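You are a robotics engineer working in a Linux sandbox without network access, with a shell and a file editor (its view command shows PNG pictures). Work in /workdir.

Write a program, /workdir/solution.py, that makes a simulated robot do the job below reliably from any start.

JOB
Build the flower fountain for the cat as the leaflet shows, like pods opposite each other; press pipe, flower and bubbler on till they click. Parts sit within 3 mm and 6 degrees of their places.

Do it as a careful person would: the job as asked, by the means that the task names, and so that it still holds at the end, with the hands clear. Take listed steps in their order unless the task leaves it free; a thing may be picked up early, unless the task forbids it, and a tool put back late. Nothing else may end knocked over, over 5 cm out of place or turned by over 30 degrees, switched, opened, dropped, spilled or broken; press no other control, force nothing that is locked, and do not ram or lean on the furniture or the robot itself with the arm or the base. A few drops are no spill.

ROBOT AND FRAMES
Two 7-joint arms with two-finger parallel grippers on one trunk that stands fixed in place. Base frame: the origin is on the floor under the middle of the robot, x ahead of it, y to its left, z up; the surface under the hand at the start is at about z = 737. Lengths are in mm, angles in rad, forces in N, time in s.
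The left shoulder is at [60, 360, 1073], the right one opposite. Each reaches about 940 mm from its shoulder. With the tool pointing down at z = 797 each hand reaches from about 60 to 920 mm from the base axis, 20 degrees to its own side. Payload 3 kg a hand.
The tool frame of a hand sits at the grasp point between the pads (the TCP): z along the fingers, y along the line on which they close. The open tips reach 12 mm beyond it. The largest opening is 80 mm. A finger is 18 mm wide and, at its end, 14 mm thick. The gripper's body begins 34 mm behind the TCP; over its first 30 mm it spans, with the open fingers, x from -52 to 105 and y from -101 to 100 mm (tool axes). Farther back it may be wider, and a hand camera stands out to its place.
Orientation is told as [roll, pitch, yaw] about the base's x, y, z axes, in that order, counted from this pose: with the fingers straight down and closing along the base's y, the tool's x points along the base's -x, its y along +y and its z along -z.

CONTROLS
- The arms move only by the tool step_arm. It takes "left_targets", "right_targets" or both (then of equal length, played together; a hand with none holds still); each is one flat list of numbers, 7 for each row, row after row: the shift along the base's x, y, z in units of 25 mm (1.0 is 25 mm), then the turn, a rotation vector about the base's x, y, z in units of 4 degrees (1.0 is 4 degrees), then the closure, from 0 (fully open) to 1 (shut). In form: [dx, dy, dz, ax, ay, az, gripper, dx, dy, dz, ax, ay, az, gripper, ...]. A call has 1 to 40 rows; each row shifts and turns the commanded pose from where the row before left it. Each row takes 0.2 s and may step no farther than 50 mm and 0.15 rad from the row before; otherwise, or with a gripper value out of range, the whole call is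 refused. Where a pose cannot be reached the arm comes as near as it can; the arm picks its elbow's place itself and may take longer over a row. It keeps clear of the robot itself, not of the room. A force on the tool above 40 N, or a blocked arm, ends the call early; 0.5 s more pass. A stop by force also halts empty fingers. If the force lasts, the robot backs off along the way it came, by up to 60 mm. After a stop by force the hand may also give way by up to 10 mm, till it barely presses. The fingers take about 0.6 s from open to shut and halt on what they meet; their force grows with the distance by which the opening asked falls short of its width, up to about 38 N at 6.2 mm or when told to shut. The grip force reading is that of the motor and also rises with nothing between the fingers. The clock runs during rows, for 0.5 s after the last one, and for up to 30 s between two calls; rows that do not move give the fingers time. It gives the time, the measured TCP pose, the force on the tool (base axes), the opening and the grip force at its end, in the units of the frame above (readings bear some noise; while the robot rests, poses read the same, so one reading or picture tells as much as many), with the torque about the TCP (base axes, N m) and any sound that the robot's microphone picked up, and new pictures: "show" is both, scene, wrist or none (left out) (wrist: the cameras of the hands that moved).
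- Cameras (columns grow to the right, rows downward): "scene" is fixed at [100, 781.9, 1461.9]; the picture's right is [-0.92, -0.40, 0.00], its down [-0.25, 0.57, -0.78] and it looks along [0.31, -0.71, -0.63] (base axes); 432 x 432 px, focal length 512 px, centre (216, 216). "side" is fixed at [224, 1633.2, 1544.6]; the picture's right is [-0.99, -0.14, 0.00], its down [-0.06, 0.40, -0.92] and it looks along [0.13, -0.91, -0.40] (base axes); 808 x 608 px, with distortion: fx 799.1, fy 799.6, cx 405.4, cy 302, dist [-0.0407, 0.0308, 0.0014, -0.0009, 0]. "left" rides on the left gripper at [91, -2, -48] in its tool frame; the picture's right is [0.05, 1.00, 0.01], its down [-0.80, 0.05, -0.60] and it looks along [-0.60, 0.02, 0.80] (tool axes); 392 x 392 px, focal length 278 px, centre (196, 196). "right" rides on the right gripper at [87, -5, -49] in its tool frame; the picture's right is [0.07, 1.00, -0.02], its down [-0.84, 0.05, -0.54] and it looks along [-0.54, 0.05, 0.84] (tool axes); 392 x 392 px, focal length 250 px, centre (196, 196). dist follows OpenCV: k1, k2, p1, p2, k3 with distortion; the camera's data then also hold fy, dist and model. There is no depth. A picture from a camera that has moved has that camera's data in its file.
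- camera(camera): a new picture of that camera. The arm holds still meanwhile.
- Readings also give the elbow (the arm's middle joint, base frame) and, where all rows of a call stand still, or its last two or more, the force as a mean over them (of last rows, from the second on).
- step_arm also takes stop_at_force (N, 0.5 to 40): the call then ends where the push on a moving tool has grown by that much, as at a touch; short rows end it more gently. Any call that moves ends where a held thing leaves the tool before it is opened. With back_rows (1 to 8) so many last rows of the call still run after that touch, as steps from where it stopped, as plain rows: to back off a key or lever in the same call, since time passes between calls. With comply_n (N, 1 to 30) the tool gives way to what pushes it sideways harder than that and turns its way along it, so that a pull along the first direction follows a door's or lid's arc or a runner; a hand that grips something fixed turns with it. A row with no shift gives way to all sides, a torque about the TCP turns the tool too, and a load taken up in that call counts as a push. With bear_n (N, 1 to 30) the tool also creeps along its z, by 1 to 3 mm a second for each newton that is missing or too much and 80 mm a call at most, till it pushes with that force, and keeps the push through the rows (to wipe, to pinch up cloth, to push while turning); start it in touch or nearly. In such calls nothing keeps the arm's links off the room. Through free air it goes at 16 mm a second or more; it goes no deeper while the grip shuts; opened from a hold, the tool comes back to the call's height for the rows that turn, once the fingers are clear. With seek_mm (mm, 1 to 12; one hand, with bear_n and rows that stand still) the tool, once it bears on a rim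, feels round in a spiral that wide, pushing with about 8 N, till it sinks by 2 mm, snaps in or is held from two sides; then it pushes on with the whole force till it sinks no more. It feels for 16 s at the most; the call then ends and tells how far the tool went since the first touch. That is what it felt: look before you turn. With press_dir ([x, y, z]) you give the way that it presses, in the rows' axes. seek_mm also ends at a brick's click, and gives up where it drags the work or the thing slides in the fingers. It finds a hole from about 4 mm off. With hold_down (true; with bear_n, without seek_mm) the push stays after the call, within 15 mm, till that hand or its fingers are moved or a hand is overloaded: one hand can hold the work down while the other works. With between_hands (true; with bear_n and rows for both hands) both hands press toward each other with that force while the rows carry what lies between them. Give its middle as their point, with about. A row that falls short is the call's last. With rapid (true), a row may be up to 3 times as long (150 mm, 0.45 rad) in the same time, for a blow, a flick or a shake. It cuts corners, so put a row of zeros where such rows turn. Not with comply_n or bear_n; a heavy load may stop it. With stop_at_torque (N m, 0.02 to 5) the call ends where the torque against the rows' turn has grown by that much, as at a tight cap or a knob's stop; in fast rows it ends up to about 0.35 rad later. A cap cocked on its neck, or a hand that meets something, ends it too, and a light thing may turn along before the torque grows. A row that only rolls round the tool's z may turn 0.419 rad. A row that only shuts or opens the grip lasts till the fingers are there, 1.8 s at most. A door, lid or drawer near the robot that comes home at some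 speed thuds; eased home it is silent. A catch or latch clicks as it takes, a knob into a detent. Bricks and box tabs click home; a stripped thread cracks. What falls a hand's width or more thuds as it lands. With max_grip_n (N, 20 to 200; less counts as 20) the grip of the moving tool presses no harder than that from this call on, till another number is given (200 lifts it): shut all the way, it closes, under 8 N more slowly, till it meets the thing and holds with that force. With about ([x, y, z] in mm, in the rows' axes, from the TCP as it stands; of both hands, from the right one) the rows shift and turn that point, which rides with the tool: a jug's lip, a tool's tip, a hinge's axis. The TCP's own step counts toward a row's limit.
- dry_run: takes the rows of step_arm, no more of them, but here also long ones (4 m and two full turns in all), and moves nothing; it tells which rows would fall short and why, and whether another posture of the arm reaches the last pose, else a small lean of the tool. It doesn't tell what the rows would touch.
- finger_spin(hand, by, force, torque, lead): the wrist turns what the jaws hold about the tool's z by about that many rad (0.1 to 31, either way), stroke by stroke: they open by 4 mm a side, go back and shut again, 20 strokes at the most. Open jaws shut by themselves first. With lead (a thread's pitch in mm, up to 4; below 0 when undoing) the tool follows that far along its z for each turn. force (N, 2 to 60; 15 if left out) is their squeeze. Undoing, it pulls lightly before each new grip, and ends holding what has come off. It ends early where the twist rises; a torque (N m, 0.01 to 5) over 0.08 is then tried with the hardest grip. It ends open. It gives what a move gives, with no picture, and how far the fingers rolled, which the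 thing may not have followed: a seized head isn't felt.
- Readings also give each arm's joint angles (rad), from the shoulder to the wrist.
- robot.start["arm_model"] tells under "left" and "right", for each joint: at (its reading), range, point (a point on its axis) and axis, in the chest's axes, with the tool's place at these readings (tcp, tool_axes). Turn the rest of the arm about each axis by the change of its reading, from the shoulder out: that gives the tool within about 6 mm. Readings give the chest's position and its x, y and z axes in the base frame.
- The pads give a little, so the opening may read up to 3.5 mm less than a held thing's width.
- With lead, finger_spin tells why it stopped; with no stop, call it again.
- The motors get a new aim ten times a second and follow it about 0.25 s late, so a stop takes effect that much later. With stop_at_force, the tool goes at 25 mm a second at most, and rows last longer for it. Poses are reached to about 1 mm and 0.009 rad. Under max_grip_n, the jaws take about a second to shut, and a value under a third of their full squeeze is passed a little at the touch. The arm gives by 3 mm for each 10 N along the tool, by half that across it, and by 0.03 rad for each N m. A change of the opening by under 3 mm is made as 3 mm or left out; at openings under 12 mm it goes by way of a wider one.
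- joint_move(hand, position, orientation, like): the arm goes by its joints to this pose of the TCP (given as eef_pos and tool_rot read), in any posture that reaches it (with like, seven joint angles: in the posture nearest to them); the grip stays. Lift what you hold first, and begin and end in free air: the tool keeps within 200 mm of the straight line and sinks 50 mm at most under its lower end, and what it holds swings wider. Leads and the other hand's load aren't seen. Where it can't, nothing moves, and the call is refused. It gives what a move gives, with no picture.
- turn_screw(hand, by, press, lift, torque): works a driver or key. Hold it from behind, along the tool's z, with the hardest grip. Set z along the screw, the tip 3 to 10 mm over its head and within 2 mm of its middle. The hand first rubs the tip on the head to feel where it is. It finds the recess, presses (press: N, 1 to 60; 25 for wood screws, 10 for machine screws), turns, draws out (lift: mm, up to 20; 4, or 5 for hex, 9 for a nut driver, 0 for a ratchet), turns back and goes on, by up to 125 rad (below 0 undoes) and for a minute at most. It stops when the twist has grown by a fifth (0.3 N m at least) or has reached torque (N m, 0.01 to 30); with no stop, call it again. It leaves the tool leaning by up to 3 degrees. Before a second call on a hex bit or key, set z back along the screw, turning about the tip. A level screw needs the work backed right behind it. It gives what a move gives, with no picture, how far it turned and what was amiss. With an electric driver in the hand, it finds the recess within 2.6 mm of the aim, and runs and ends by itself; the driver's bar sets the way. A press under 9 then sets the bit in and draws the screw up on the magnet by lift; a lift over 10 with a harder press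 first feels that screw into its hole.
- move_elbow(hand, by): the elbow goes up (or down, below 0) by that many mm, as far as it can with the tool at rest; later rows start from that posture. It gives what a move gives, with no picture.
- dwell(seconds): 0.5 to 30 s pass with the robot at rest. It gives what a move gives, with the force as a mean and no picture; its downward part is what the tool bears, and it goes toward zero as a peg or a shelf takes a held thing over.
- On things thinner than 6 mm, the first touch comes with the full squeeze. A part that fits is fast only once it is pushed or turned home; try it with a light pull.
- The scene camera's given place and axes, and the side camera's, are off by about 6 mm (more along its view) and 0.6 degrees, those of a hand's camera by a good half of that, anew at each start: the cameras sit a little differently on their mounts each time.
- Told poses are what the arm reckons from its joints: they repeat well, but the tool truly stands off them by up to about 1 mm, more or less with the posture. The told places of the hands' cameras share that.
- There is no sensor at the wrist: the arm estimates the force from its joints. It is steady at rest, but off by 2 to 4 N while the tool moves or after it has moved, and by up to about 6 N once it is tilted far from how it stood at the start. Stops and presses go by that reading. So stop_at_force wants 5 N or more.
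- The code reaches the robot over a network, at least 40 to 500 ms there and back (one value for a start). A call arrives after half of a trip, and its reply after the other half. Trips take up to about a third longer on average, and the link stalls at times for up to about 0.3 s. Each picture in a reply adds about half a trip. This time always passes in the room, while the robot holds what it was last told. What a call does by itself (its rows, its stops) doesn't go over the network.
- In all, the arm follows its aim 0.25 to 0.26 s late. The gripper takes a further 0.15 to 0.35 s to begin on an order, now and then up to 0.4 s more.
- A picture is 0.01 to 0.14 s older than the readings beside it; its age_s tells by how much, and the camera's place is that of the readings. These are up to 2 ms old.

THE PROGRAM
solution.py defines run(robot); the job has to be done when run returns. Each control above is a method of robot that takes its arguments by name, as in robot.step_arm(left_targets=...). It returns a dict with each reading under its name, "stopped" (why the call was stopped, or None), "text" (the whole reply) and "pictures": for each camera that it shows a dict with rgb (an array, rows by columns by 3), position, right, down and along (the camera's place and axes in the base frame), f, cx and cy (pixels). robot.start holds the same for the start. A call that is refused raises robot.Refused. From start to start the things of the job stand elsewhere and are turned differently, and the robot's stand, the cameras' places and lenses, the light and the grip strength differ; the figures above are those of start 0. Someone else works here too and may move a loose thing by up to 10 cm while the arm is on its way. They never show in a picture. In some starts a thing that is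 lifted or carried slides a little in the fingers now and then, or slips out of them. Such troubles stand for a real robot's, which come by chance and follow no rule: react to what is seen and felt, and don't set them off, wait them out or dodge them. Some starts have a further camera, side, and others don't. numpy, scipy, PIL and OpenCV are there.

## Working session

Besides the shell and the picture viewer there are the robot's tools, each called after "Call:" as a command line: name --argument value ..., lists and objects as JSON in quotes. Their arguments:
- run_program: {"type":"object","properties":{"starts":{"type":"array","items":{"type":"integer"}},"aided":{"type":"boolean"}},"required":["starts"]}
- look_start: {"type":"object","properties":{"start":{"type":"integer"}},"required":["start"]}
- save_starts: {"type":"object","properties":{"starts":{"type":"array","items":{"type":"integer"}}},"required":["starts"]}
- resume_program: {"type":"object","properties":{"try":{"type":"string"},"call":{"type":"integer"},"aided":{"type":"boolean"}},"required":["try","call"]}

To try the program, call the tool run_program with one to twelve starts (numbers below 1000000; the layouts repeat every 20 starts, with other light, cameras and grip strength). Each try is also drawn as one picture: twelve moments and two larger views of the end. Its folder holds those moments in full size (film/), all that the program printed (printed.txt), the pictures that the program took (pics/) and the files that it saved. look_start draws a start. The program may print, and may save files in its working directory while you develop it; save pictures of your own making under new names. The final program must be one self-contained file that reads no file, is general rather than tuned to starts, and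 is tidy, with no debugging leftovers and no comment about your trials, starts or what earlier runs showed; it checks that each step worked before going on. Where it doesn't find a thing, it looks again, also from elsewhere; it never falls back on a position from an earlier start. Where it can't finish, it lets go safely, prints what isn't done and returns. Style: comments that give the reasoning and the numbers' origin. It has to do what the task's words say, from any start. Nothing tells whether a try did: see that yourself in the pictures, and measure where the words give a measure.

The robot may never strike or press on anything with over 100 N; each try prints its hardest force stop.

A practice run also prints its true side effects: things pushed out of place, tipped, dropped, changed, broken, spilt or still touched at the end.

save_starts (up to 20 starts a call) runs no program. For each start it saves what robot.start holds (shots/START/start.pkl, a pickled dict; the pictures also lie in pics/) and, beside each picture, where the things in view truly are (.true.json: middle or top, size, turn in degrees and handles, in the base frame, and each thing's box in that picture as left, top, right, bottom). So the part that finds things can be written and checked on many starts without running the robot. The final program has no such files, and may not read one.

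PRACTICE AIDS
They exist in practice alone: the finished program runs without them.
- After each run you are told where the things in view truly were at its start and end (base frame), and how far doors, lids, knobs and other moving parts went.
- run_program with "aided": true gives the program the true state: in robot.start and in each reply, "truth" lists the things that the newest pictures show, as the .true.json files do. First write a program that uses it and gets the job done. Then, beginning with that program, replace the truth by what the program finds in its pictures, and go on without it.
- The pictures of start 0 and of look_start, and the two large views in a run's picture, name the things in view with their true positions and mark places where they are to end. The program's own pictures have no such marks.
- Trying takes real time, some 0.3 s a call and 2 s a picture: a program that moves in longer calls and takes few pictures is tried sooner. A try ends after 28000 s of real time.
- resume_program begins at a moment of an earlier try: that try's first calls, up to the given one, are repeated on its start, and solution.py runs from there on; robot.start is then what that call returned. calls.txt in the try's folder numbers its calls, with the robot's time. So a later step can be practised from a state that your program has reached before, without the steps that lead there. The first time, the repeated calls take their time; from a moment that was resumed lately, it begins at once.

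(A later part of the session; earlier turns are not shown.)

```bash
cd /workdir && sed -n 420,600p src/50_job.py && cat src/40_bench.py
```

```text
    def line_up(self, arm, seat):
        """Brings the held part over its seat, to 7 mm above where it first meets its guide."""
        bench, kind = self.bench, seat.kind
        # Above all that is built, the camera has a free view of the part and of the fountain.
        top = max(thing.corners[:, 2].max() for thing in bench.fountain)
        self.travel(arm, raised(stance_for(arm.held.pose, seat.pose), top + 16 - seat.foot[2]))
        view, bowl = arm.view(), bench.built(*BOWLS)[-1]
        self.check_hold(arm, view)
        if kind not in BOWLS:       # those fill the picture
            others = bench.things(bowl) + [arm.load]
            if support([view], fitted([view], bowl, (2, 2, 2, 0, 0, 0.02), others), others) < SHOWN:
                raise Setback("the fountain is not where it was")
        home = stance_for(arm.held.pose, seat.pose)
        arm.go([at_height(home, arm.stance[2])], 10)
        if arm.feel_down(home[2] + kind.entry - kind.seat + 7):
            raise Setback(f"the {kind.name} met something above its seat")
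        arm.settle(at_height(home, arm.stance[2]), arm.held.foot)

    def insert(self, arm, seat):
        """Feels the held part into its seat, presses it home if it clicks, and lets go."""
        self.line_up(arm, seat)
        kind, home = seat.kind, stance_for(arm.held.pose, seat.pose)

        def gap():
            return arm.load.foot[2] - seat.foot[2]

        # Chamfers let a part sink up to 5 mm before it catches; a smaller gap is a slide in the
        # fingers that went unseen, or the 1.5 mm of a click. Seeking then would drag the fountain.
        clicks, caught = self.link.clicks, np.clip(kind.entry - kind.seat - 5, 2.5 + 1.5 * kind.clicks, 8)
        for _ in range(3):          # what goes over the pipe may catch on its top and on its shoulder
            arm.feel_down(home[2] - 8)
            before = gap()
            for options in ({}, {"seek_mm": 3}):
                if gap() > max(caught, before - 2) and self.link.clicks == clicks:
                    arm.press(12, **options)
            if not caught < gap() < before - 2:
                break
            arm.ease()
        if gap() > 9:
            raise Setback(f"the {kind.name} does not go in")
        for force in (20, 30, 30):  # push fits take up to about 25 N
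            if kind.clicks and self.link.clicks == clicks:
                arm.press(force)
        if kind.clicks and self.link.clicks == clicks:
            raise Setback(f"the {kind.name} does not click")
        arm.let_go(kind.grip_width + NARROW)
        self.bench.fountain.append(seat)
        self.withdraw(arm)

    def confirm(self, arm):
        """Looks whether the last part still sits in its seat now that it is let go."""
        bench, part = self.bench, self.bench.fountain[-1]
        try:
            views, others = self.look_round(arm, part), bench.things(part)
            bench.sight_fountain(views[1])
            seated = fitted(views, part, (1, 1, 0.5, 0, 0, 0.05 * (part.kind.symmetry > 0)), others)
            seen = likeliest(views, [seated, located(views, part, 4, others, doubt_z=8)], others, 0.07)
            if support(views, seen, others) < SHOWN or math.dist(seen.foot, part.foot) > 3:
                raise Setback(f"the {part.kind.name} does not sit right")
        except Setback as setback:
            bench.loose.append(bench.fountain.pop())
            setback.upset = part
            raise

    # -- the steps

    def choose(self, parts):
        """The best plan for one of these parts, but rather not one that has been tried."""
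        def merit(plan):
            return plan.cost + sum(2 * (plan.arm is old.arm) * (
                np.allclose(plan.hold[:3, :3], old.hold[:3, :3], atol=0.2) + 0.5) for old in self.tried)

        # Straight to its seat; else to a better place; else its nearest neighbour out of the way.
        neighbours = sorted((thing for thing in self.bench.loose if thing not in parts),
                            key=lambda thing: math.dist(thing.middle, parts[0].middle) - thing.kind.radius)
        close = [thing for thing in neighbours[:1]
                 if math.dist(thing.middle, parts[0].middle) < thing.kind.radius + 50]
        for movable, makeshift in ((parts, False), (parts, True), (close, True)):
            found = [plan for part in movable for plan in plans(self.bench, self.arms, part, makeshift)]
            if found:
                return min(found, key=merit)
        self.bench.mirages += parts
        raise Setback(f"no hand can get at the {parts[0].kind.name}")

    def try_step(self):
        """Builds the next part in, or brings it nearer to that."""
        bench, kind = self.bench, self.bench.steps_left[0]
        parts = [thing for thing in bench.loose if thing.kind is kind]
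        if not parts:
            raise Setback(f"no {kind.name} is to be seen")
        nearest = min(parts, key=lambda part: math.dist(part.foot, bench.seat().foot))
        if math.dist(nearest.foot, bench.seat().foot) < 3 and nearest.tilt < 6 * DEG and not kind.clicks:
            bench.loose.remove(nearest)     # it has fallen into its seat
            bench.fountain.append(nearest)
            return
        if math.dist(nearest.foot[:2], bench.guide.foot[:2]) < BASIN.radius:     # it is in the way there
            parts = [nearest]
        plan = self.choose(parts)
        arm = plan.arm
        self.tried.append(plan)
        self.make_room_for(arm)
        if plan.turn is not None:
            point = bench.fountain[0].foot + UP * min(kind.entry, 110)
            like = stance_for(plan.hold, bench.seat(plan.turn).pose)
            bench.sight_fountain(self.look(arm, point, 170 if kind.entry < 110 else 140, like))
        if not self.reach_for(plan):
            self.tried.pop()
            return
        self.pick_up(plan)
        if plan.turn is None:
            self.set_down(arm)
        else:
            self.insert(arm, bench.seat(plan.turn))
            if not kind.clicks:
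                self.confirm(arm)

    def free_hands(self):
        for arm in self.arms:
            if arm.held:
                self.set_down(arm)

    def build(self):
        """Works through the leaflet; after a setback it frees the hands and looks at everything anew."""
        bench, tries, stale = self.bench, 0, True
        while bench.steps_left and tries < self.TRIES:
            left = len(bench.steps_left)
            try:
                if stale:
                    self.free_hands()
                    self.take_stock()
                stale = False
                self.try_step()
            except Setback as setback:
                print(f"Looking again: {setback}.")
                if setback.upset:
                    bench.note_upset(setback.upset)
                elif tries and bench.fountain and bench.steps_left[0] not in bench.upset:
                    bench.note_upset(bench.seat())      # a plain look did not help
                stale = True
            tries += 1
            if len(bench.steps_left) < left:
                tries, self.tried = 0, []

    def finish(self):
        """Leaves the hands empty and clear, and tells how far the job got."""
        for arm in self.arms:
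            try:
                if arm.held:        # lowered till it rests on something, it can't fall
                    arm.feel_down(self.bench.table)
                    arm.let_go(arm.width + WIDE)
                self.withdraw(arm)
                self.park(arm)
            except Setback as setback:
                print(f"The {arm.name} hand stays where it is: {setback}.")
        if self.bench.steps_left:
            print("Not built in:", ", ".join(kind.name for kind in self.bench.steps_left))
        else:
            print("The fountain is built.")


def run(robot):
    builder = Builder(robot)
    try:
        builder.build()
    except Exception as error:      # whatever it is, the hands are to end empty and clear
        print(f"Stopped: {error!r}")
    builder.finish()
# --------------------------------------------------- what is on the table

class Bench:
    """What is known of the table and the things on it."""
    # The least mistakable colours first: what has been found is ruled out for the rest.
    SEARCH_ORDER = [FOAM, COLLAR, FLOWER, CHARCOAL, PUMP, BUBBLER, RESIN, PIPE]

    def __init__(self):
        self.table = 737.0      # nominal, till the cameras have measured it
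        self.fountain = []      # the basin, then the parts that are built in
        self.loose = []
        self.scenery = []       # the leaflet
        self.upset = {}         # kinds that may have fallen over or into a bowl, and where they last were
        self.mirages = []       # finds that a close look did not bear out
        self.extent = None      # hull of the things as first laid out: surely table

    def things(self, but=None):
        return [thing for thing in self.fountain + self.loose + self.scenery if thing is not but]

    def relief(self, but=None):
        return Relief(self.things(but), self.table)

    def built(self, *kinds):
        return [thing for thing in self.fountain if thing.kind in kinds]

    @property
    def steps_left(self):
        return STEPS[max(0, len(self.fountain) - 1):]

    @property
    def guide(self):
        """The part that centres the next one, if that goes on the fountain's axis."""
        return self.built(BASIN, PIPE, FLOWER)[-1]

    def seat(self, turn=0.0):
        """The next part as it is to sit. The pods alternate round the carrier, so like faces like."""
        kind, basin = self.steps_left[0], self.fountain[0]
        if kind is FOAM:
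            place = moved(basin.pose, FOAM_BAY * heading(math.pi * len(self.built(FOAM))))
        elif kind in (CHARCOAL, RESIN):
            place = moved(self.built(CARRIER)[0].pose, CUPS[len(self.built(CHARCOAL, RESIN))])
        else:
            place = self.guide.foot
        return Thing(kind, frame((*place[:2], self.table + kind.seat), basin.yaw + turn))

    def seat_turns(self):
        """The turns at which the next part looks as in the leaflet; the basin has two fronts."""
        count = self.steps_left[0].symmetry or 24
        return turns(count * (1 + count % 2))

    def free_spots(self, kind):
        """Bare places on the table with room for such a part, the handiest for both arms first."""
        relief, footprint = self.relief(), part_skin(kind) * [1, 1, 0]
        spots = [spot for spot in block(range(330, 800, 30), range(-510, 511, 30), (self.table,))
                 if cv2.pointPolygonTest(self.extent, tuple(spot[:2]), True) > 15
                 and relief.lift_needed(footprint + spot, 24) < 1]
        # Someone may have moved the fountain by 100 mm since it was last seen.
        return sorted(spots, key=lambda spot: math.dist(spot[:2], (480, 0))
                      + 150 * (relief.lift_needed(footprint + spot, 45) > 1)
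                      + 150 * (math.dist(spot, self.fountain[0].foot) < BASIN.radius + 110 + kind.radius))

    def note_upset(self, part):
        self.upset[part.kind] = [thing.middle for thing in [part] + self.loose if thing.kind is part.kind]

    def plausible(self, seen, instead_of=None):
        """Whether that is neither a known part again, nor an empty seat, which has its part's outline."""
        return (self.relief(instead_of).depths(seen.corners, 0).min() < -5
                and not any(other.kind is seen.kind and math.dist(other.middle, seen.middle) < 12
                            for other in self.things(instead_of)))

    def shift_fountain(self, bowl):
        """Moves the whole fountain to where its top bowl is seen."""
        motion = bowl.pose @ np.linalg.inv(self.built(*BOWLS)[-1].pose)
        for thing in self.fountain:
            thing.pose = motion @ thing.pose

    def sight_fountain(self, view):
        """Measures the fountain in a close picture: it stands loose and creeps as parts go in."""
        bowl, guide = self.built(*BOWLS)[-1], self.guide
        self.shift_fountain(sighted(view, bowl, self.things(bowl)))
        if guide is not bowl:
            seen = fitted([view], guide, (2, 2, 0, 0, 0, 0), self.things(guide))
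            if math.dist(seen.foot[:2], bowl.foot[:2]) < 2.5:       # the fits leave no more play
                guide.pose = seen.pose

    def find_bowl(self, chart, kind, heights):
        """The bowl, with its foot at one of these heights over the table; None if it is not seen."""
        built = self.built(kind)
        shapes = [Thing(kind, frame(UP * (self.table + z), built[0].yaw if built else 0)) for z in heights]
        best, best_support = None, SHOWN
        for proposal in built + [found for shape in shapes for found, _ in chart.proposals(shape, (), 6)]:
            others = [part.shifted(proposal.foot - bowl.foot) for bowl in built
                      for part in self.fountain if part.kind not in BOWLS]
            for view in best_views(chart.views, proposal, count=2):
                seen = located([view], proposal, 20, others, doubt_z=10)
                if kind in self.upset and not built:        # it may lie askew on a small part
                    seen = fitted([view], seen, (5, 5, 5, 0.2, 0.2, 0.2), reaches=(9, 6, 4, 2.5, 1.5))
                if support([view], seen, others) > best_support:
                    best, best_support = seen, support([view], seen, others)
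                if best_support > 0.85:     # no other bowl's edges fit that well
                    return best
        if kind in self.upset and not built:
            lost_over = np.append(self.upset[kind][0][:2], self.table)
            views = best_views(chart.views, resting(kind, lost_over), count=2)
            seen = self.leaning_bowl(views, kind)
            if support(views, seen, self.fountain) > best_support:
                return seen
        return best

    def leaning_bowl(self, views, kind):
        """The bowl, taken to have fallen with its underside on the fountain's rim."""
        top, rough, guesses = self.built(*BOWLS)[-1], [view.halved() for view in views], []
        for way, tilt in itertools.product(turns(30), np.radians(range(10, 61, 7))):
            slope = frame(top.foot + UP * top.kind.height + top.kind.radius * heading(way), way, tilt)
            slides = block(np.arange(-60, 86, 3), (-6, -3, 0, 3, 6), (0,)) @ slope[:3, :3].T
            guesses.append(scanned(rough, [Thing(kind, slope)], slides))
        guesses.sort(key=lambda guess: -support(rough, guess))
        free = (5, 5, 5, 0.2, 0.2, 0.2)
        seen = likeliest(rough, [fitted(rough, guess, free) for guess in guesses[:8]], (), 0)
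        poses = [Thing(kind, seen.pose @ frame(yaw=a)) for a in np.arange(0, TURN / kind.symmetry, 0.03)]
        return fitted(views, scanned(views, poses, np.zeros((1, 3))), free, self.fountain)

    def find_bowls(self, views):
        """Finds the large things: the fountain, by its top bowl, the loose bowls and the leaflet."""
        chart = Chart(views, self.table)
        top = (self.built(*BOWLS) or [Thing(BASIN, frame())])[-1]
        seen = self.find_bowl(chart, top.kind, [top.kind.seat])
        if seen is None:
            raise Setback(f"the {top.kind.name} is not to be seen")
        self.fountain = self.fountain or [top]
        seen = seen.shifted(UP * (self.table + top.kind.seat - seen.foot[2]))
        self.shift_fountain(located(best_views(views, seen), seen, 8))
        # A part that fell may have landed in its seat.
        bowls = [self.find_bowl(chart, kind, [0, kind.seat] if kind in self.upset else [0])
                 for kind in self.steps_left if kind in BOWLS]
        self.loose = [bowl for bowl in bowls if bowl]
        self.scenery = [Chart(views, self.table, self.fountain + self.loose).leaflet(self.fountain[0])]

    def proposals(self, chart, kind):
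        """Likely poses of a small part, each with how well its colour stands out there."""
        known = [thing for thing in self.loose if thing.kind not in BOWLS]
        if kind not in self.upset:
            floor = self.table + PIPE_PLATE * (kind is PIPE)
            yield from chart.proposals(resting(kind, UP * floor), known, 7)
            return
        floors = [(chart, self.table)]
        for bowl in self.built(*BOWLS)[-1:] + [thing for thing in self.loose if thing.kind in BOWLS]:
            above = [part for part in self.fountain
                     if part.kind not in BOWLS and part.middle[2] > bowl.foot[2]]
            floors.append((Chart(best_views(chart.views, bowl), self.table, above, bowl), bowl.foot[2] + 10))
        if kind is self.steps_left[0]:
            yield from floors[1][0].proposals(resting(kind, UP * (self.table + kind.seat)), known, 1)
        for chart, floor in floors:
            shapes = [resting(kind, UP * floor, tilt) for tilt in (0, min(kind.lies))]
            if kind is PIPE:        # so long that its direction matters even for its colour
                shapes += [shapes[1].turned(angle / 2) for angle in turns(8)[1:]]
            found = [proposal for shape in shapes
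                     for proposal in chart.proposals(shape, known, 5, self.upset[kind])]
            yield from sorted(found, key=lambda proposal: -proposal[1])[:10]

    def find_small_part(self, chart, kind, large):
        """One more part of that kind, where its edges and its colour together are clearest; or None."""
        finds = []
        for proposal, peak in self.proposals(chart, kind):
            nearest = best_views(chart.views, proposal, large, 2)
            if nearest:
                seen = located(nearest, proposal, 8, large, 6 * (kind is PIPE or kind in self.upset))
                refuted = sum(mirage.kind is kind and math.dist(mirage.middle, seen.middle) < 20
                              for mirage in self.mirages)
                merit = support(nearest, seen, large) + peak - 0.3 * refuted
                # What may have fallen gets a close look anyway, so a weaker sign will do.
                if merit > (0.55 if kind in self.upset else 0.8) and self.plausible(seen):
                    finds.append((merit, seen))
        return max(finds, key=lambda find: find[0])[1] if finds else None

    def find_small_parts(self, views):
        """Finds the small parts that are still to be built in, once the large things are known."""
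        self.loose = [thing for thing in self.loose if thing.kind in BOWLS]
        large = self.things()
        chart = Chart(views, self.table, large)
        wanted = [kind for kind in self.steps_left if kind not in BOWLS]
        for kind in sorted(wanted, key=lambda k: (k in self.upset, self.SEARCH_ORDER.index(k))):
            part = self.find_small_part(chart, kind, large)
            if part:
                self.loose.append(part)
        if self.extent is None:
            self.extent = cv2.convexHull(np.float32([thing.foot[:2] for thing in self.things()]))
```

```bash
cd /workdir && cat src/10_parts.py && cat src/dev.py && cat build.py && cat ed.py
```

```text
"""Builds the cat's flower fountain in the order of its leaflet.

The hand cameras are first calibrated on the basin. Then, part by part: look at
the fountain, look at the part, grip it, check how it sits in the fingers, feel
it into its seat, and look whether it is there. Lengths are in mm, angles in rad.
"""
import copy
import functools
import itertools
import math
import re
from dataclasses import dataclass, field, replace

import cv2
import numpy as np
from scipy.optimize import least_squares
from scipy.spatial import ConvexHull
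from scipy.spatial.transform import Rotation

TURN = 2 * math.pi
DEG = math.pi / 180
UP = np.array([0.0, 0.0, 1.0])


class Setback(Exception):
    """A step did not work out; it may be tried again after a new look."""

    def __init__(self, message, upset=None):
        super().__init__(message)
        self.upset = upset      # a part that may have fallen over, as it was last known


# ---------------------------------------------------------------- geometry

def frame(at=(0, 0, 0), yaw=0.0, pitch=0.0, spin=0.0):
    """A 4 x 4 pose: spun about its own z, pitched about y, then turned about z."""
    pose = np.eye(4)
    pose[:3, :3] = Rotation.from_euler("ZYZ", [yaw, pitch, spin]).as_matrix()
    pose[:3, 3] = at
    return pose


def moved(pose, points):
    return points @ pose[:3, :3].T + pose[:3, 3]


def wrapped(angle, period=TURN):
    return (angle + period / 2) % period - period / 2


def unit(vectors):
    return vectors / np.maximum(np.linalg.norm(vectors, axis=-1, keepdims=True), 1e-9)


def heading(angle):
    return np.array([math.cos(angle), math.sin(angle), 0.0])


def turns(count, first=0.0):
    return first + np.arange(count) * TURN / count


def lathed(*profile, sides=32):
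    """Corners of a convex turned body, from the (radius, height) pairs of its profile."""
    return np.array([r * heading(a) + z * UP for r, z in profile for a in turns(sides)])


def block(xs, ys, zs):
    return np.array([(x, y, z) for x in xs for y in ys for z in zs], float)


def cushion(half_x, half_y, height, rounding):
    """Corners of a block with rounded edges."""
    core = block((-half_x, half_x), (-half_y, half_y), (0, height))
    octant = unit(block((0, 1), (0, 1), (0, 1))[1:])
    return np.vstack([c + np.sign(c - core.mean(0)) * rounding * (octant - 1) for c in core])


def wall(inner, outer, low, high, pieces=24):
    """A round wall, cut into convex pieces."""
    return [np.array([r * heading(a + step) + z * UP for r in (inner, outer)
                      for z in (low, high) for step in (0, TURN / pieces)])
            for a in turns(pieces)]


def rosette(count, middle, length, width, low, high):
    """Leaves or petals: flat ovals round the axis, the first one along x."""
    oval = lathed((1, low), (1, high), sides=16) * [length / 2, width / 2, 1] + [middle, 0, 0]
    return [moved(frame(yaw=a), oval) for a in turns(count)]


# A mark is a row of: point on a crisp edge, the edge's direction (anticlockwise
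# from above), and whether the inner side is the lighter one.
LIGHT, DARK, EITHER = 1, -1, 0


def circle_marks(radius, height, inside, count=48, at=(0, 0, 0)):
    return np.array([[*(radius * heading(a) + height * UP + at), *heading(a + TURN / 4), inside]
                     for a in turns(count)])


def oblong_marks(x0, x1, half_width, height, inside, spacing=3.5):
    corners = block((x0, x1), (-half_width, half_width), (height,))[[0, 2, 3, 1]]
    rows = []
    for start, end in zip(corners, np.roll(corners, -1, axis=0)):
        length = np.linalg.norm(end - start)
        along = (end - start) / length
        for s in np.linspace(3, length - 3, int(length / spacing)):
            rows.append([*(start + s * along), *along, inside])
    return np.array(rows)


# ------------------------------------------------------------------- parts
# Sizes are those of the kit, measured in calibrated close-ups. Each part's
# origin is the middle of its foot, with z up as it sits in the fountain.

@dataclass(eq=False)
class Kind:
    name: str
    tint: tuple                 # warmth, greenness, and lightness against the table
    solids: list                # convex pieces, as arrays of corners
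    marks: list = field(default_factory=list)
    symmetry: int = 0           # it looks the same this often in a turn; 0 if round
    keyed: bool = False         # its seat takes it at those turns only
    reversible: bool = False    # it is the same upside down
    seat: float = 0.0           # height of its foot over the table when built in
    entry: float = 0.0          # height of its foot where it first meets its guide
    clicks: bool = False
    tip_height: float = 0.0     # of the fingertips over its foot: clear of its seat's rim
    grip_width: float = 0.0
    grip_sides: int = 24        # the fingers can close on it at this many turns
    leans: tuple = (0, 15, -15, 30, 45)     # of the hand against its axis, degrees
    # Its tilts when it has fallen over, each with the least tilt from which it
    # tips there, as its middle then passes over an edge; degrees.
    lies: dict = field(default_factory=dict)
    fallen_tint: tuple = None   # if it is glossy: it then mirrors the lamps, not the table

    def __post_init__(self):
        self.marks = np.vstack(self.marks) if self.marks else np.zeros((0, 7))
        self.corners = np.vstack(self.solids)
        self.faces = [np.unique(ConvexHull(s).equations.round(5), axis=0) for s in self.solids]
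        self.radius = np.hypot(*self.corners[:, :2].T).max()
        self.height = self.corners[:, 2].max()


WHITE, WOOD = (0.1, 0.1, 0.25), (0.55, 0.2, 0.0)
FOAM_BAY = 36.8         # from the basin's middle to that of a foam bay
CUPS = [48 * heading(a) for a in turns(4, TURN / 8)]    # in the carrier
PIPE_TOP = 132          # over the table, once the pipe is on the pump
PIPE_PLATE = 8          # thickness of the plate on which the pipe is laid out

BASIN = Kind(
    "basin", (-0.25, 0.4, -0.1),
    wall(80, 86, 0, 52) + [lathed((80, 0), (80, 6)), block((-50.8, 50.8), (-22, 22), (6, 13.6))],
    [circle_marks(85.5, 51.5, EITHER, 80), circle_marks(79.6, 50.7, DARK, 80),
     oblong_marks(-50.8, 50.8, 22, 14.2, LIGHT), oblong_marks(-22.5, 22.5, 17.5, 13, DARK),
     oblong_marks(27.3, 46.3, 17.5, 13, DARK), oblong_marks(-46.3, -27.3, 17.5, 13, DARK)],
    symmetry=2)
PUMP = Kind(
    "pump", (0.1, 0.05, -1.0),
    [cushion(21.8, 16.8, 29.8, 2), lathed((5, 30), (5, 40.5), (3.8, 42))],
    symmetry=2, keyed=True, seat=6, entry=14.6, tip_height=12, grip_width=34, grip_sides=2,
    lies={90: 28})
FOAM = Kind(
    "foam block", (-1.0, 0.2, -0.3), [cushion(9, 17, 28.2, 2)], reversible=True,
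    symmetry=2, keyed=True, seat=6, entry=14.6, tip_height=11.5, grip_width=34, grip_sides=2,
    lies={90: 23})
PIPE = Kind(
    "pipe", (0.2, 0.1, -0.35),
    [lathed((7.85, 0), (7.85, 85.3), (7.2, 86)), lathed((6, 86), (6, 95), (5, 96))],
    [circle_marks(3.3, 96, DARK, 24), circle_marks(5.2, 0, EITHER, 32)],
    seat=36, entry=48, clicks=True, tip_height=64, grip_width=16,
    lies={90: 5}, fallen_tint=(0.03, 0.06, -0.05))
# The pipe comes 54 mm out of the seated carrier's hub, more than fits under the
# palm, so the hand leans far enough for the pipe to pass on the camera's side.
CARRIER = Kind(
    "filter carrier", WHITE,
    wall(81.6, 85, 7, 34) + [lathed((79, 0), (82, 7), (82, 10)), lathed((15, 10), (15, 33))]
    + [cup + lathed((24, 10), (24, 18)) for cup in CUPS],
    [circle_marks(8.7, 33.3, DARK), circle_marks(15, 33, EITHER),
     circle_marks(85.1, 33.5, LIGHT, 80)]
    + [circle_marks(20.6, 17, DARK, 32, cup) for cup in CUPS]
    + [circle_marks(24, 18.7, LIGHT, 32, cup) for cup in CUPS],
    symmetry=4, seat=45, entry=PIPE_TOP, tip_height=16, grip_width=30, grip_sides=4, leans=(43,))
POD = dict(solids=[lathed((18.8, 0), (19.9, 1), (19.9, 21), (18.8, 22))],
           seat=55, entry=64, tip_height=11.5, grip_width=40, reversible=True, lies={90: 42})
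CHARCOAL = Kind("charcoal pod", (0.2, 0.1, -0.7), **POD)
# Its outline is faint against warm wood; the rim of its speckled filling is not.
RESIN = Kind("resin pod", (1.1, -0.05, 0.25), marks=[circle_marks(16.5, 22, EITHER, 64)], **POD)
DISH = Kind(
    "drinking dish", WHITE,
    wall(85, 89, 7, 20) + [lathed((80, 0), (85, 7), (85, 10)), lathed((14, 10), (14, 30))],
    [circle_marks(8.6, 30, DARK), circle_marks(85.5, 19.8, DARK, 80),
     circle_marks(89, 20, LIGHT, 80)]
    + [circle_marks(2, 10.1, DARK, 8, 68 * heading(a)) for a in turns(24)],
    symmetry=24, seat=72, entry=PIPE_TOP, tip_height=19, grip_width=28, leans=(0, 15, 30, 40))
COLLAR = Kind(
    "leaf collar", (0.05, 1.3, -0.6), [lathed((12.5, 0), (12.5, 17))] + rosette(5, 18.8, 17, 12.3, 5, 7.4),
    [circle_marks(8.4, 17, DARK), circle_marks(12.5, 17, LIGHT)],
    symmetry=5, seat=102, entry=PIPE_TOP, tip_height=10, grip_width=25, grip_sides=20,
    lies={180: 80})
FLOWER = Kind(
    "flower", (0.35, -0.6, 0.1), [lathed((11, 0), (11, 22))] + rosette(8, 18.3, 18.3, 12.4, 17.2, 19.7),
    [circle_marks(6.2, 21, DARK), circle_marks(11, 22, LIGHT)],
    symmetry=8, seat=122, entry=PIPE_TOP, clicks=True, tip_height=7, grip_width=55, grip_sides=8,
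    lies={48: 30, 180: 98})
BUBBLER = Kind(
    "bubbler", (1.25, 0.95, 0.0),
    [lathed((5, 0), (6, 1), (6, 7.5)), lathed((10.5, 7.5), (10.5, 16.5), (7.5, 20), (3, 21.2))],
    [circle_marks(5.3, 0, EITHER, 32)],
    seat=136, entry=144, clicks=True, tip_height=11.2, grip_width=21,
    lies={57: 9, 90: 63, 127: 108, 180: 131})

BOWLS = (BASIN, CARRIER, DISH)      # large, and known by their marks alone
# The leaflet's panels 2 to 9.
STEPS = [PUMP, FOAM, FOAM, PIPE, CARRIER, CHARCOAL, RESIN, CHARCOAL, RESIN,
         DISH, COLLAR, FLOWER, BUBBLER]

# The leaflet's stand: a wedge whose front edge lies on the table along y.
LEAFLET = Kind("leaflet", WHITE, [np.array(
    [(x, y, z) for y in (-210, 210) for x, z in ((0, 0), (193, 0), (186, 265))], float)])


@dataclass(eq=False)
class Thing:
    kind: Kind
    pose: np.ndarray

    @property
    def foot(self):
        return self.pose[:3, 3]

    @property
    def middle(self):
        return moved(self.pose, UP * self.kind.height / 2)

    @property
    def yaw(self):
        return math.atan2(self.pose[1, 0], self.pose[0, 0])

    @property
    def tilt(self):
        return math.acos(np.clip(self.pose[2, 2], -1, 1))

    @property
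    def level(self):
        return math.sin(self.tilt) < 0.05

    @property
    def tint(self):
        lies = self.kind.fallen_tint and self.tilt > 45 * DEG
        return np.array(self.kind.fallen_tint if lies else self.kind.tint)

    @property
    def corners(self):
        return moved(self.pose, self.kind.corners)

    @property
    def solids(self):
        return [moved(self.pose, solid) for solid in self.kind.solids]

    def shifted(self, shift):
        return Thing(self.kind, frame(shift) @ self.pose)

    def laid(self, point):
        """On a level floor, with its middle over that point of it."""
        return self.shifted(point - [*self.middle[:2], self.corners[:, 2].min()])

    def upended(self):
        return Thing(self.kind, self.pose @ frame(UP * self.kind.height, math.pi, math.pi))

    def turned(self, angle):
        """About the vertical through its middle."""
        return Thing(self.kind, frame(self.middle, angle) @ frame(-self.middle) @ self.pose)


def resting(kind, point, tilt=0.0, spin=0.0):
    return Thing(kind, frame(pitch=tilt * DEG, spin=spin * DEG)).laid(point)



# ======================= DEV ONLY
import pickle,builtins,sys,time,traceback
np.set_printoptions(precision=1,suppress=True,linewidth=200)
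LOG=[];SHOTS=[];D=dict(b=None,truth=[],all={})
def log(*a): LOG.append('%6.1f '%(D['b'].link.readings['time_s'] if D['b'] else 0)+' '.join(map(str,a)))
def print(*a): log('PRINT',*a); builtins.print('%.0f'%D['b'].link.readings['time_s'],*[str(x)[:140].replace('Looking again: ','') for x in a])
NAMES={'fountain pump':PUMP,'pump foam block':FOAM,'riser pipe':PIPE,'filter carrier':CARRIER,'charcoal pod':CHARCOAL,'resin pod':RESIN,'drinking dish':DISH,'leaf collar':COLLAR,'flower spout':FLOWER,'spout bubbler':BUBBLER,'fountain basin':BASIN,'fountain leaflet':LEAFLET}
def terr(t,T=None):
    C=[w for w in (T or D['truth']) if w['name'] in NAMES and NAMES[w['name']].name==t.kind.name]
    if not C: return f'{t.kind.name} at {t.foot} yaw {t.yaw/DEG:.0f} tilt {t.tilt/DEG:.0f}'
    w=min(C,key=lambda w:math.dist(w['centre'],t.middle)); c=np.array(w['centre'])-2.4*heading(w['yaw']*DEG)*(t.kind is COLLAR)
    return f"{t.kind.name} err {t.middle-c} dyaw {wrapped(t.yaw-w['yaw']*DEG,TURN/(t.kind.symmetry or 9999))/DEG:.1f} tilt {t.tilt/DEG:.0f}/{w['tilt']}"
_call=Link.call
def call(self,control,**a):
    r=_call(self,control,**a)
    if control=='camera':
        D['truth']=r.get('truth',[]); arm=[x for x in D['b'].arms if x.name==a['camera']][0]; p=dict(r['pictures'][arm.name]); p['png']=cv2.imencode('.png',p.pop('rgb'))[1]
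        tag=[f.name for f in traceback.extract_stack() if f.name in('survey','calibrate','examine','reach_for','insert','confirm','try_step','set_down')][-1].replace('reach_for','pick_up')
        p.update(tag=tag,hand=arm.name,truth=D['truth'],tool=arm.pose,w=arm.width,t=self.readings['time_s'],n=len(D['b'].bench.fountain)-1,held=arm.held and (arm.held.kind.name,arm.held.pose),things=[(t.kind.name,t.pose.copy()) for t in D['b'].bench.things()],table=D['b'].bench.table)
        SHOTS.append(p); log('  shot',len(SHOTS)-1,tag,arm.name,arm.stance[:3],arm.stance[3:]/DEG,'J',arm.reading('joint angles')[:3])
    elif control=='move_elbow': log('  ELBOW',a['hand'],r[a['hand']+'_joint angles'],r[a['hand']+'_elbow'],r['stopped'] or '')
    elif control=='dry_run':
        if 'fall short' in r['text']: log('  DRY',r['text'][:200])
    else:
        ex=[l[:120] for l in r['text'].split('\n') if l and not l.startswith(('left','right','chest','time_s'))]
        opt={k:v for k,v in a.items() if 'targets' not in k and k!='press_dir'}
        if ex or opt:
            h='left' if 'left_targets' in a else 'right'; log('  ',h,opt,r[h+'_eef_pos'],'F',r[h+'_contact_force'],'w',r[h+'_width'],['touch' if 'as much as' in e else e for e in ex] or '')
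    return r
Link.call=call
_support=support
def support(views,thing,others=()):
    s=_support(views,thing,others); f=sys._getframe(1).f_code.co_name
    if f=='likeliest' and sys._getframe(1).f_locals['margin']: f=sys._getframe(2).f_code.co_name
    f={'reach_for':'pick_up','line_up':'insert'}.get(f,f)
    if f in('sighted','pick_up','insert','confirm','examine','check_hold'): log('    SUP',f,'%.2f'%s,terr(thing))
    return s
def wrap(cls,name,after=None,before=None):
    f=getattr(cls,name)
    def g(self,*a,**k):
        if before: before(self,*a)
        r=f(self,*a,**k)
        if after: after(self,r,*a)
        return r
    setattr(cls,name,g)
def stock(s,r):
    T=[t for p in [p for p in SHOTS if p['tag']=='survey'][-8:] for t in p['truth']]
    log('STOCK table %.1f'%s.bench.table,[a.mount_error[:3,3] for a in s.arms])
    for t in s.bench.things()[:-1]: log('    ',terr(t,T))
wrap(Builder,'take_stock',stock)
wrap(Builder,'choose',lambda s,p,*a: log('PLAN',p.part.kind.name,p.arm.name,'cost %.1f'%p.cost,'RELAY' if p.turn is None else '',p.part.foot,stance_for(p.hold,p.part.pose)[3:]/DEG))
wrap(Builder,'insert',None,lambda s,arm,seat: log('  SEAT',seat.foot,'home z %.1f'%stance_for(arm.held.pose,seat.pose)[2]))
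#EXTRA
def run(robot):
    t0=time.process_time(); b=D['b']=Builder(robot)
    try:
        try: b.build()
        finally: b.finish()
    except Exception: builtins.print(traceback.format_exc()[-900:]); log(traceback.format_exc())
    log('cpu',time.process_time()-t0)
    for p in SHOTS: p['mount']=[a.mount_error for a in b.arms if a.name==p['hand']][0]
    pickle.dump(SHOTS,open('shots.pkl','wb')); open('log.txt','w').write('\n'.join(LOG)+'\n')
"""python build.py [dev [extra.py]] -> solution.py"""
import sys,glob
s=''.join(open(f).read() for f in sorted(glob.glob('src/[0-9]0_*.py')))
if len(sys.argv)>1: s+=open('src/dev.py').read().replace('#EXTRA',open(sys.argv[2]).read() if len(sys.argv)>2 else '')
open('solution.py','w').write(s)
def sub(f,a,b,n=1):
    f='src/'+f; s=open(f).read(); assert s.count(a)>=1,(f,a[:60]); assert n==0 or s.count(a)==n,(s.count(a),a[:60]); open(f,'w').write(s.replace(a,b))
def between(f,a,z,b):
    f='src/'+f; s=open(f).read(); i=s.index(a); j=s.index(z,i+1); open(f,'w').write(s[:i]+b+s[j:])
P,V,A,B,J='10_parts.py','20_vision.py','30_arm.py','40_bench.py','50_job.py'
```

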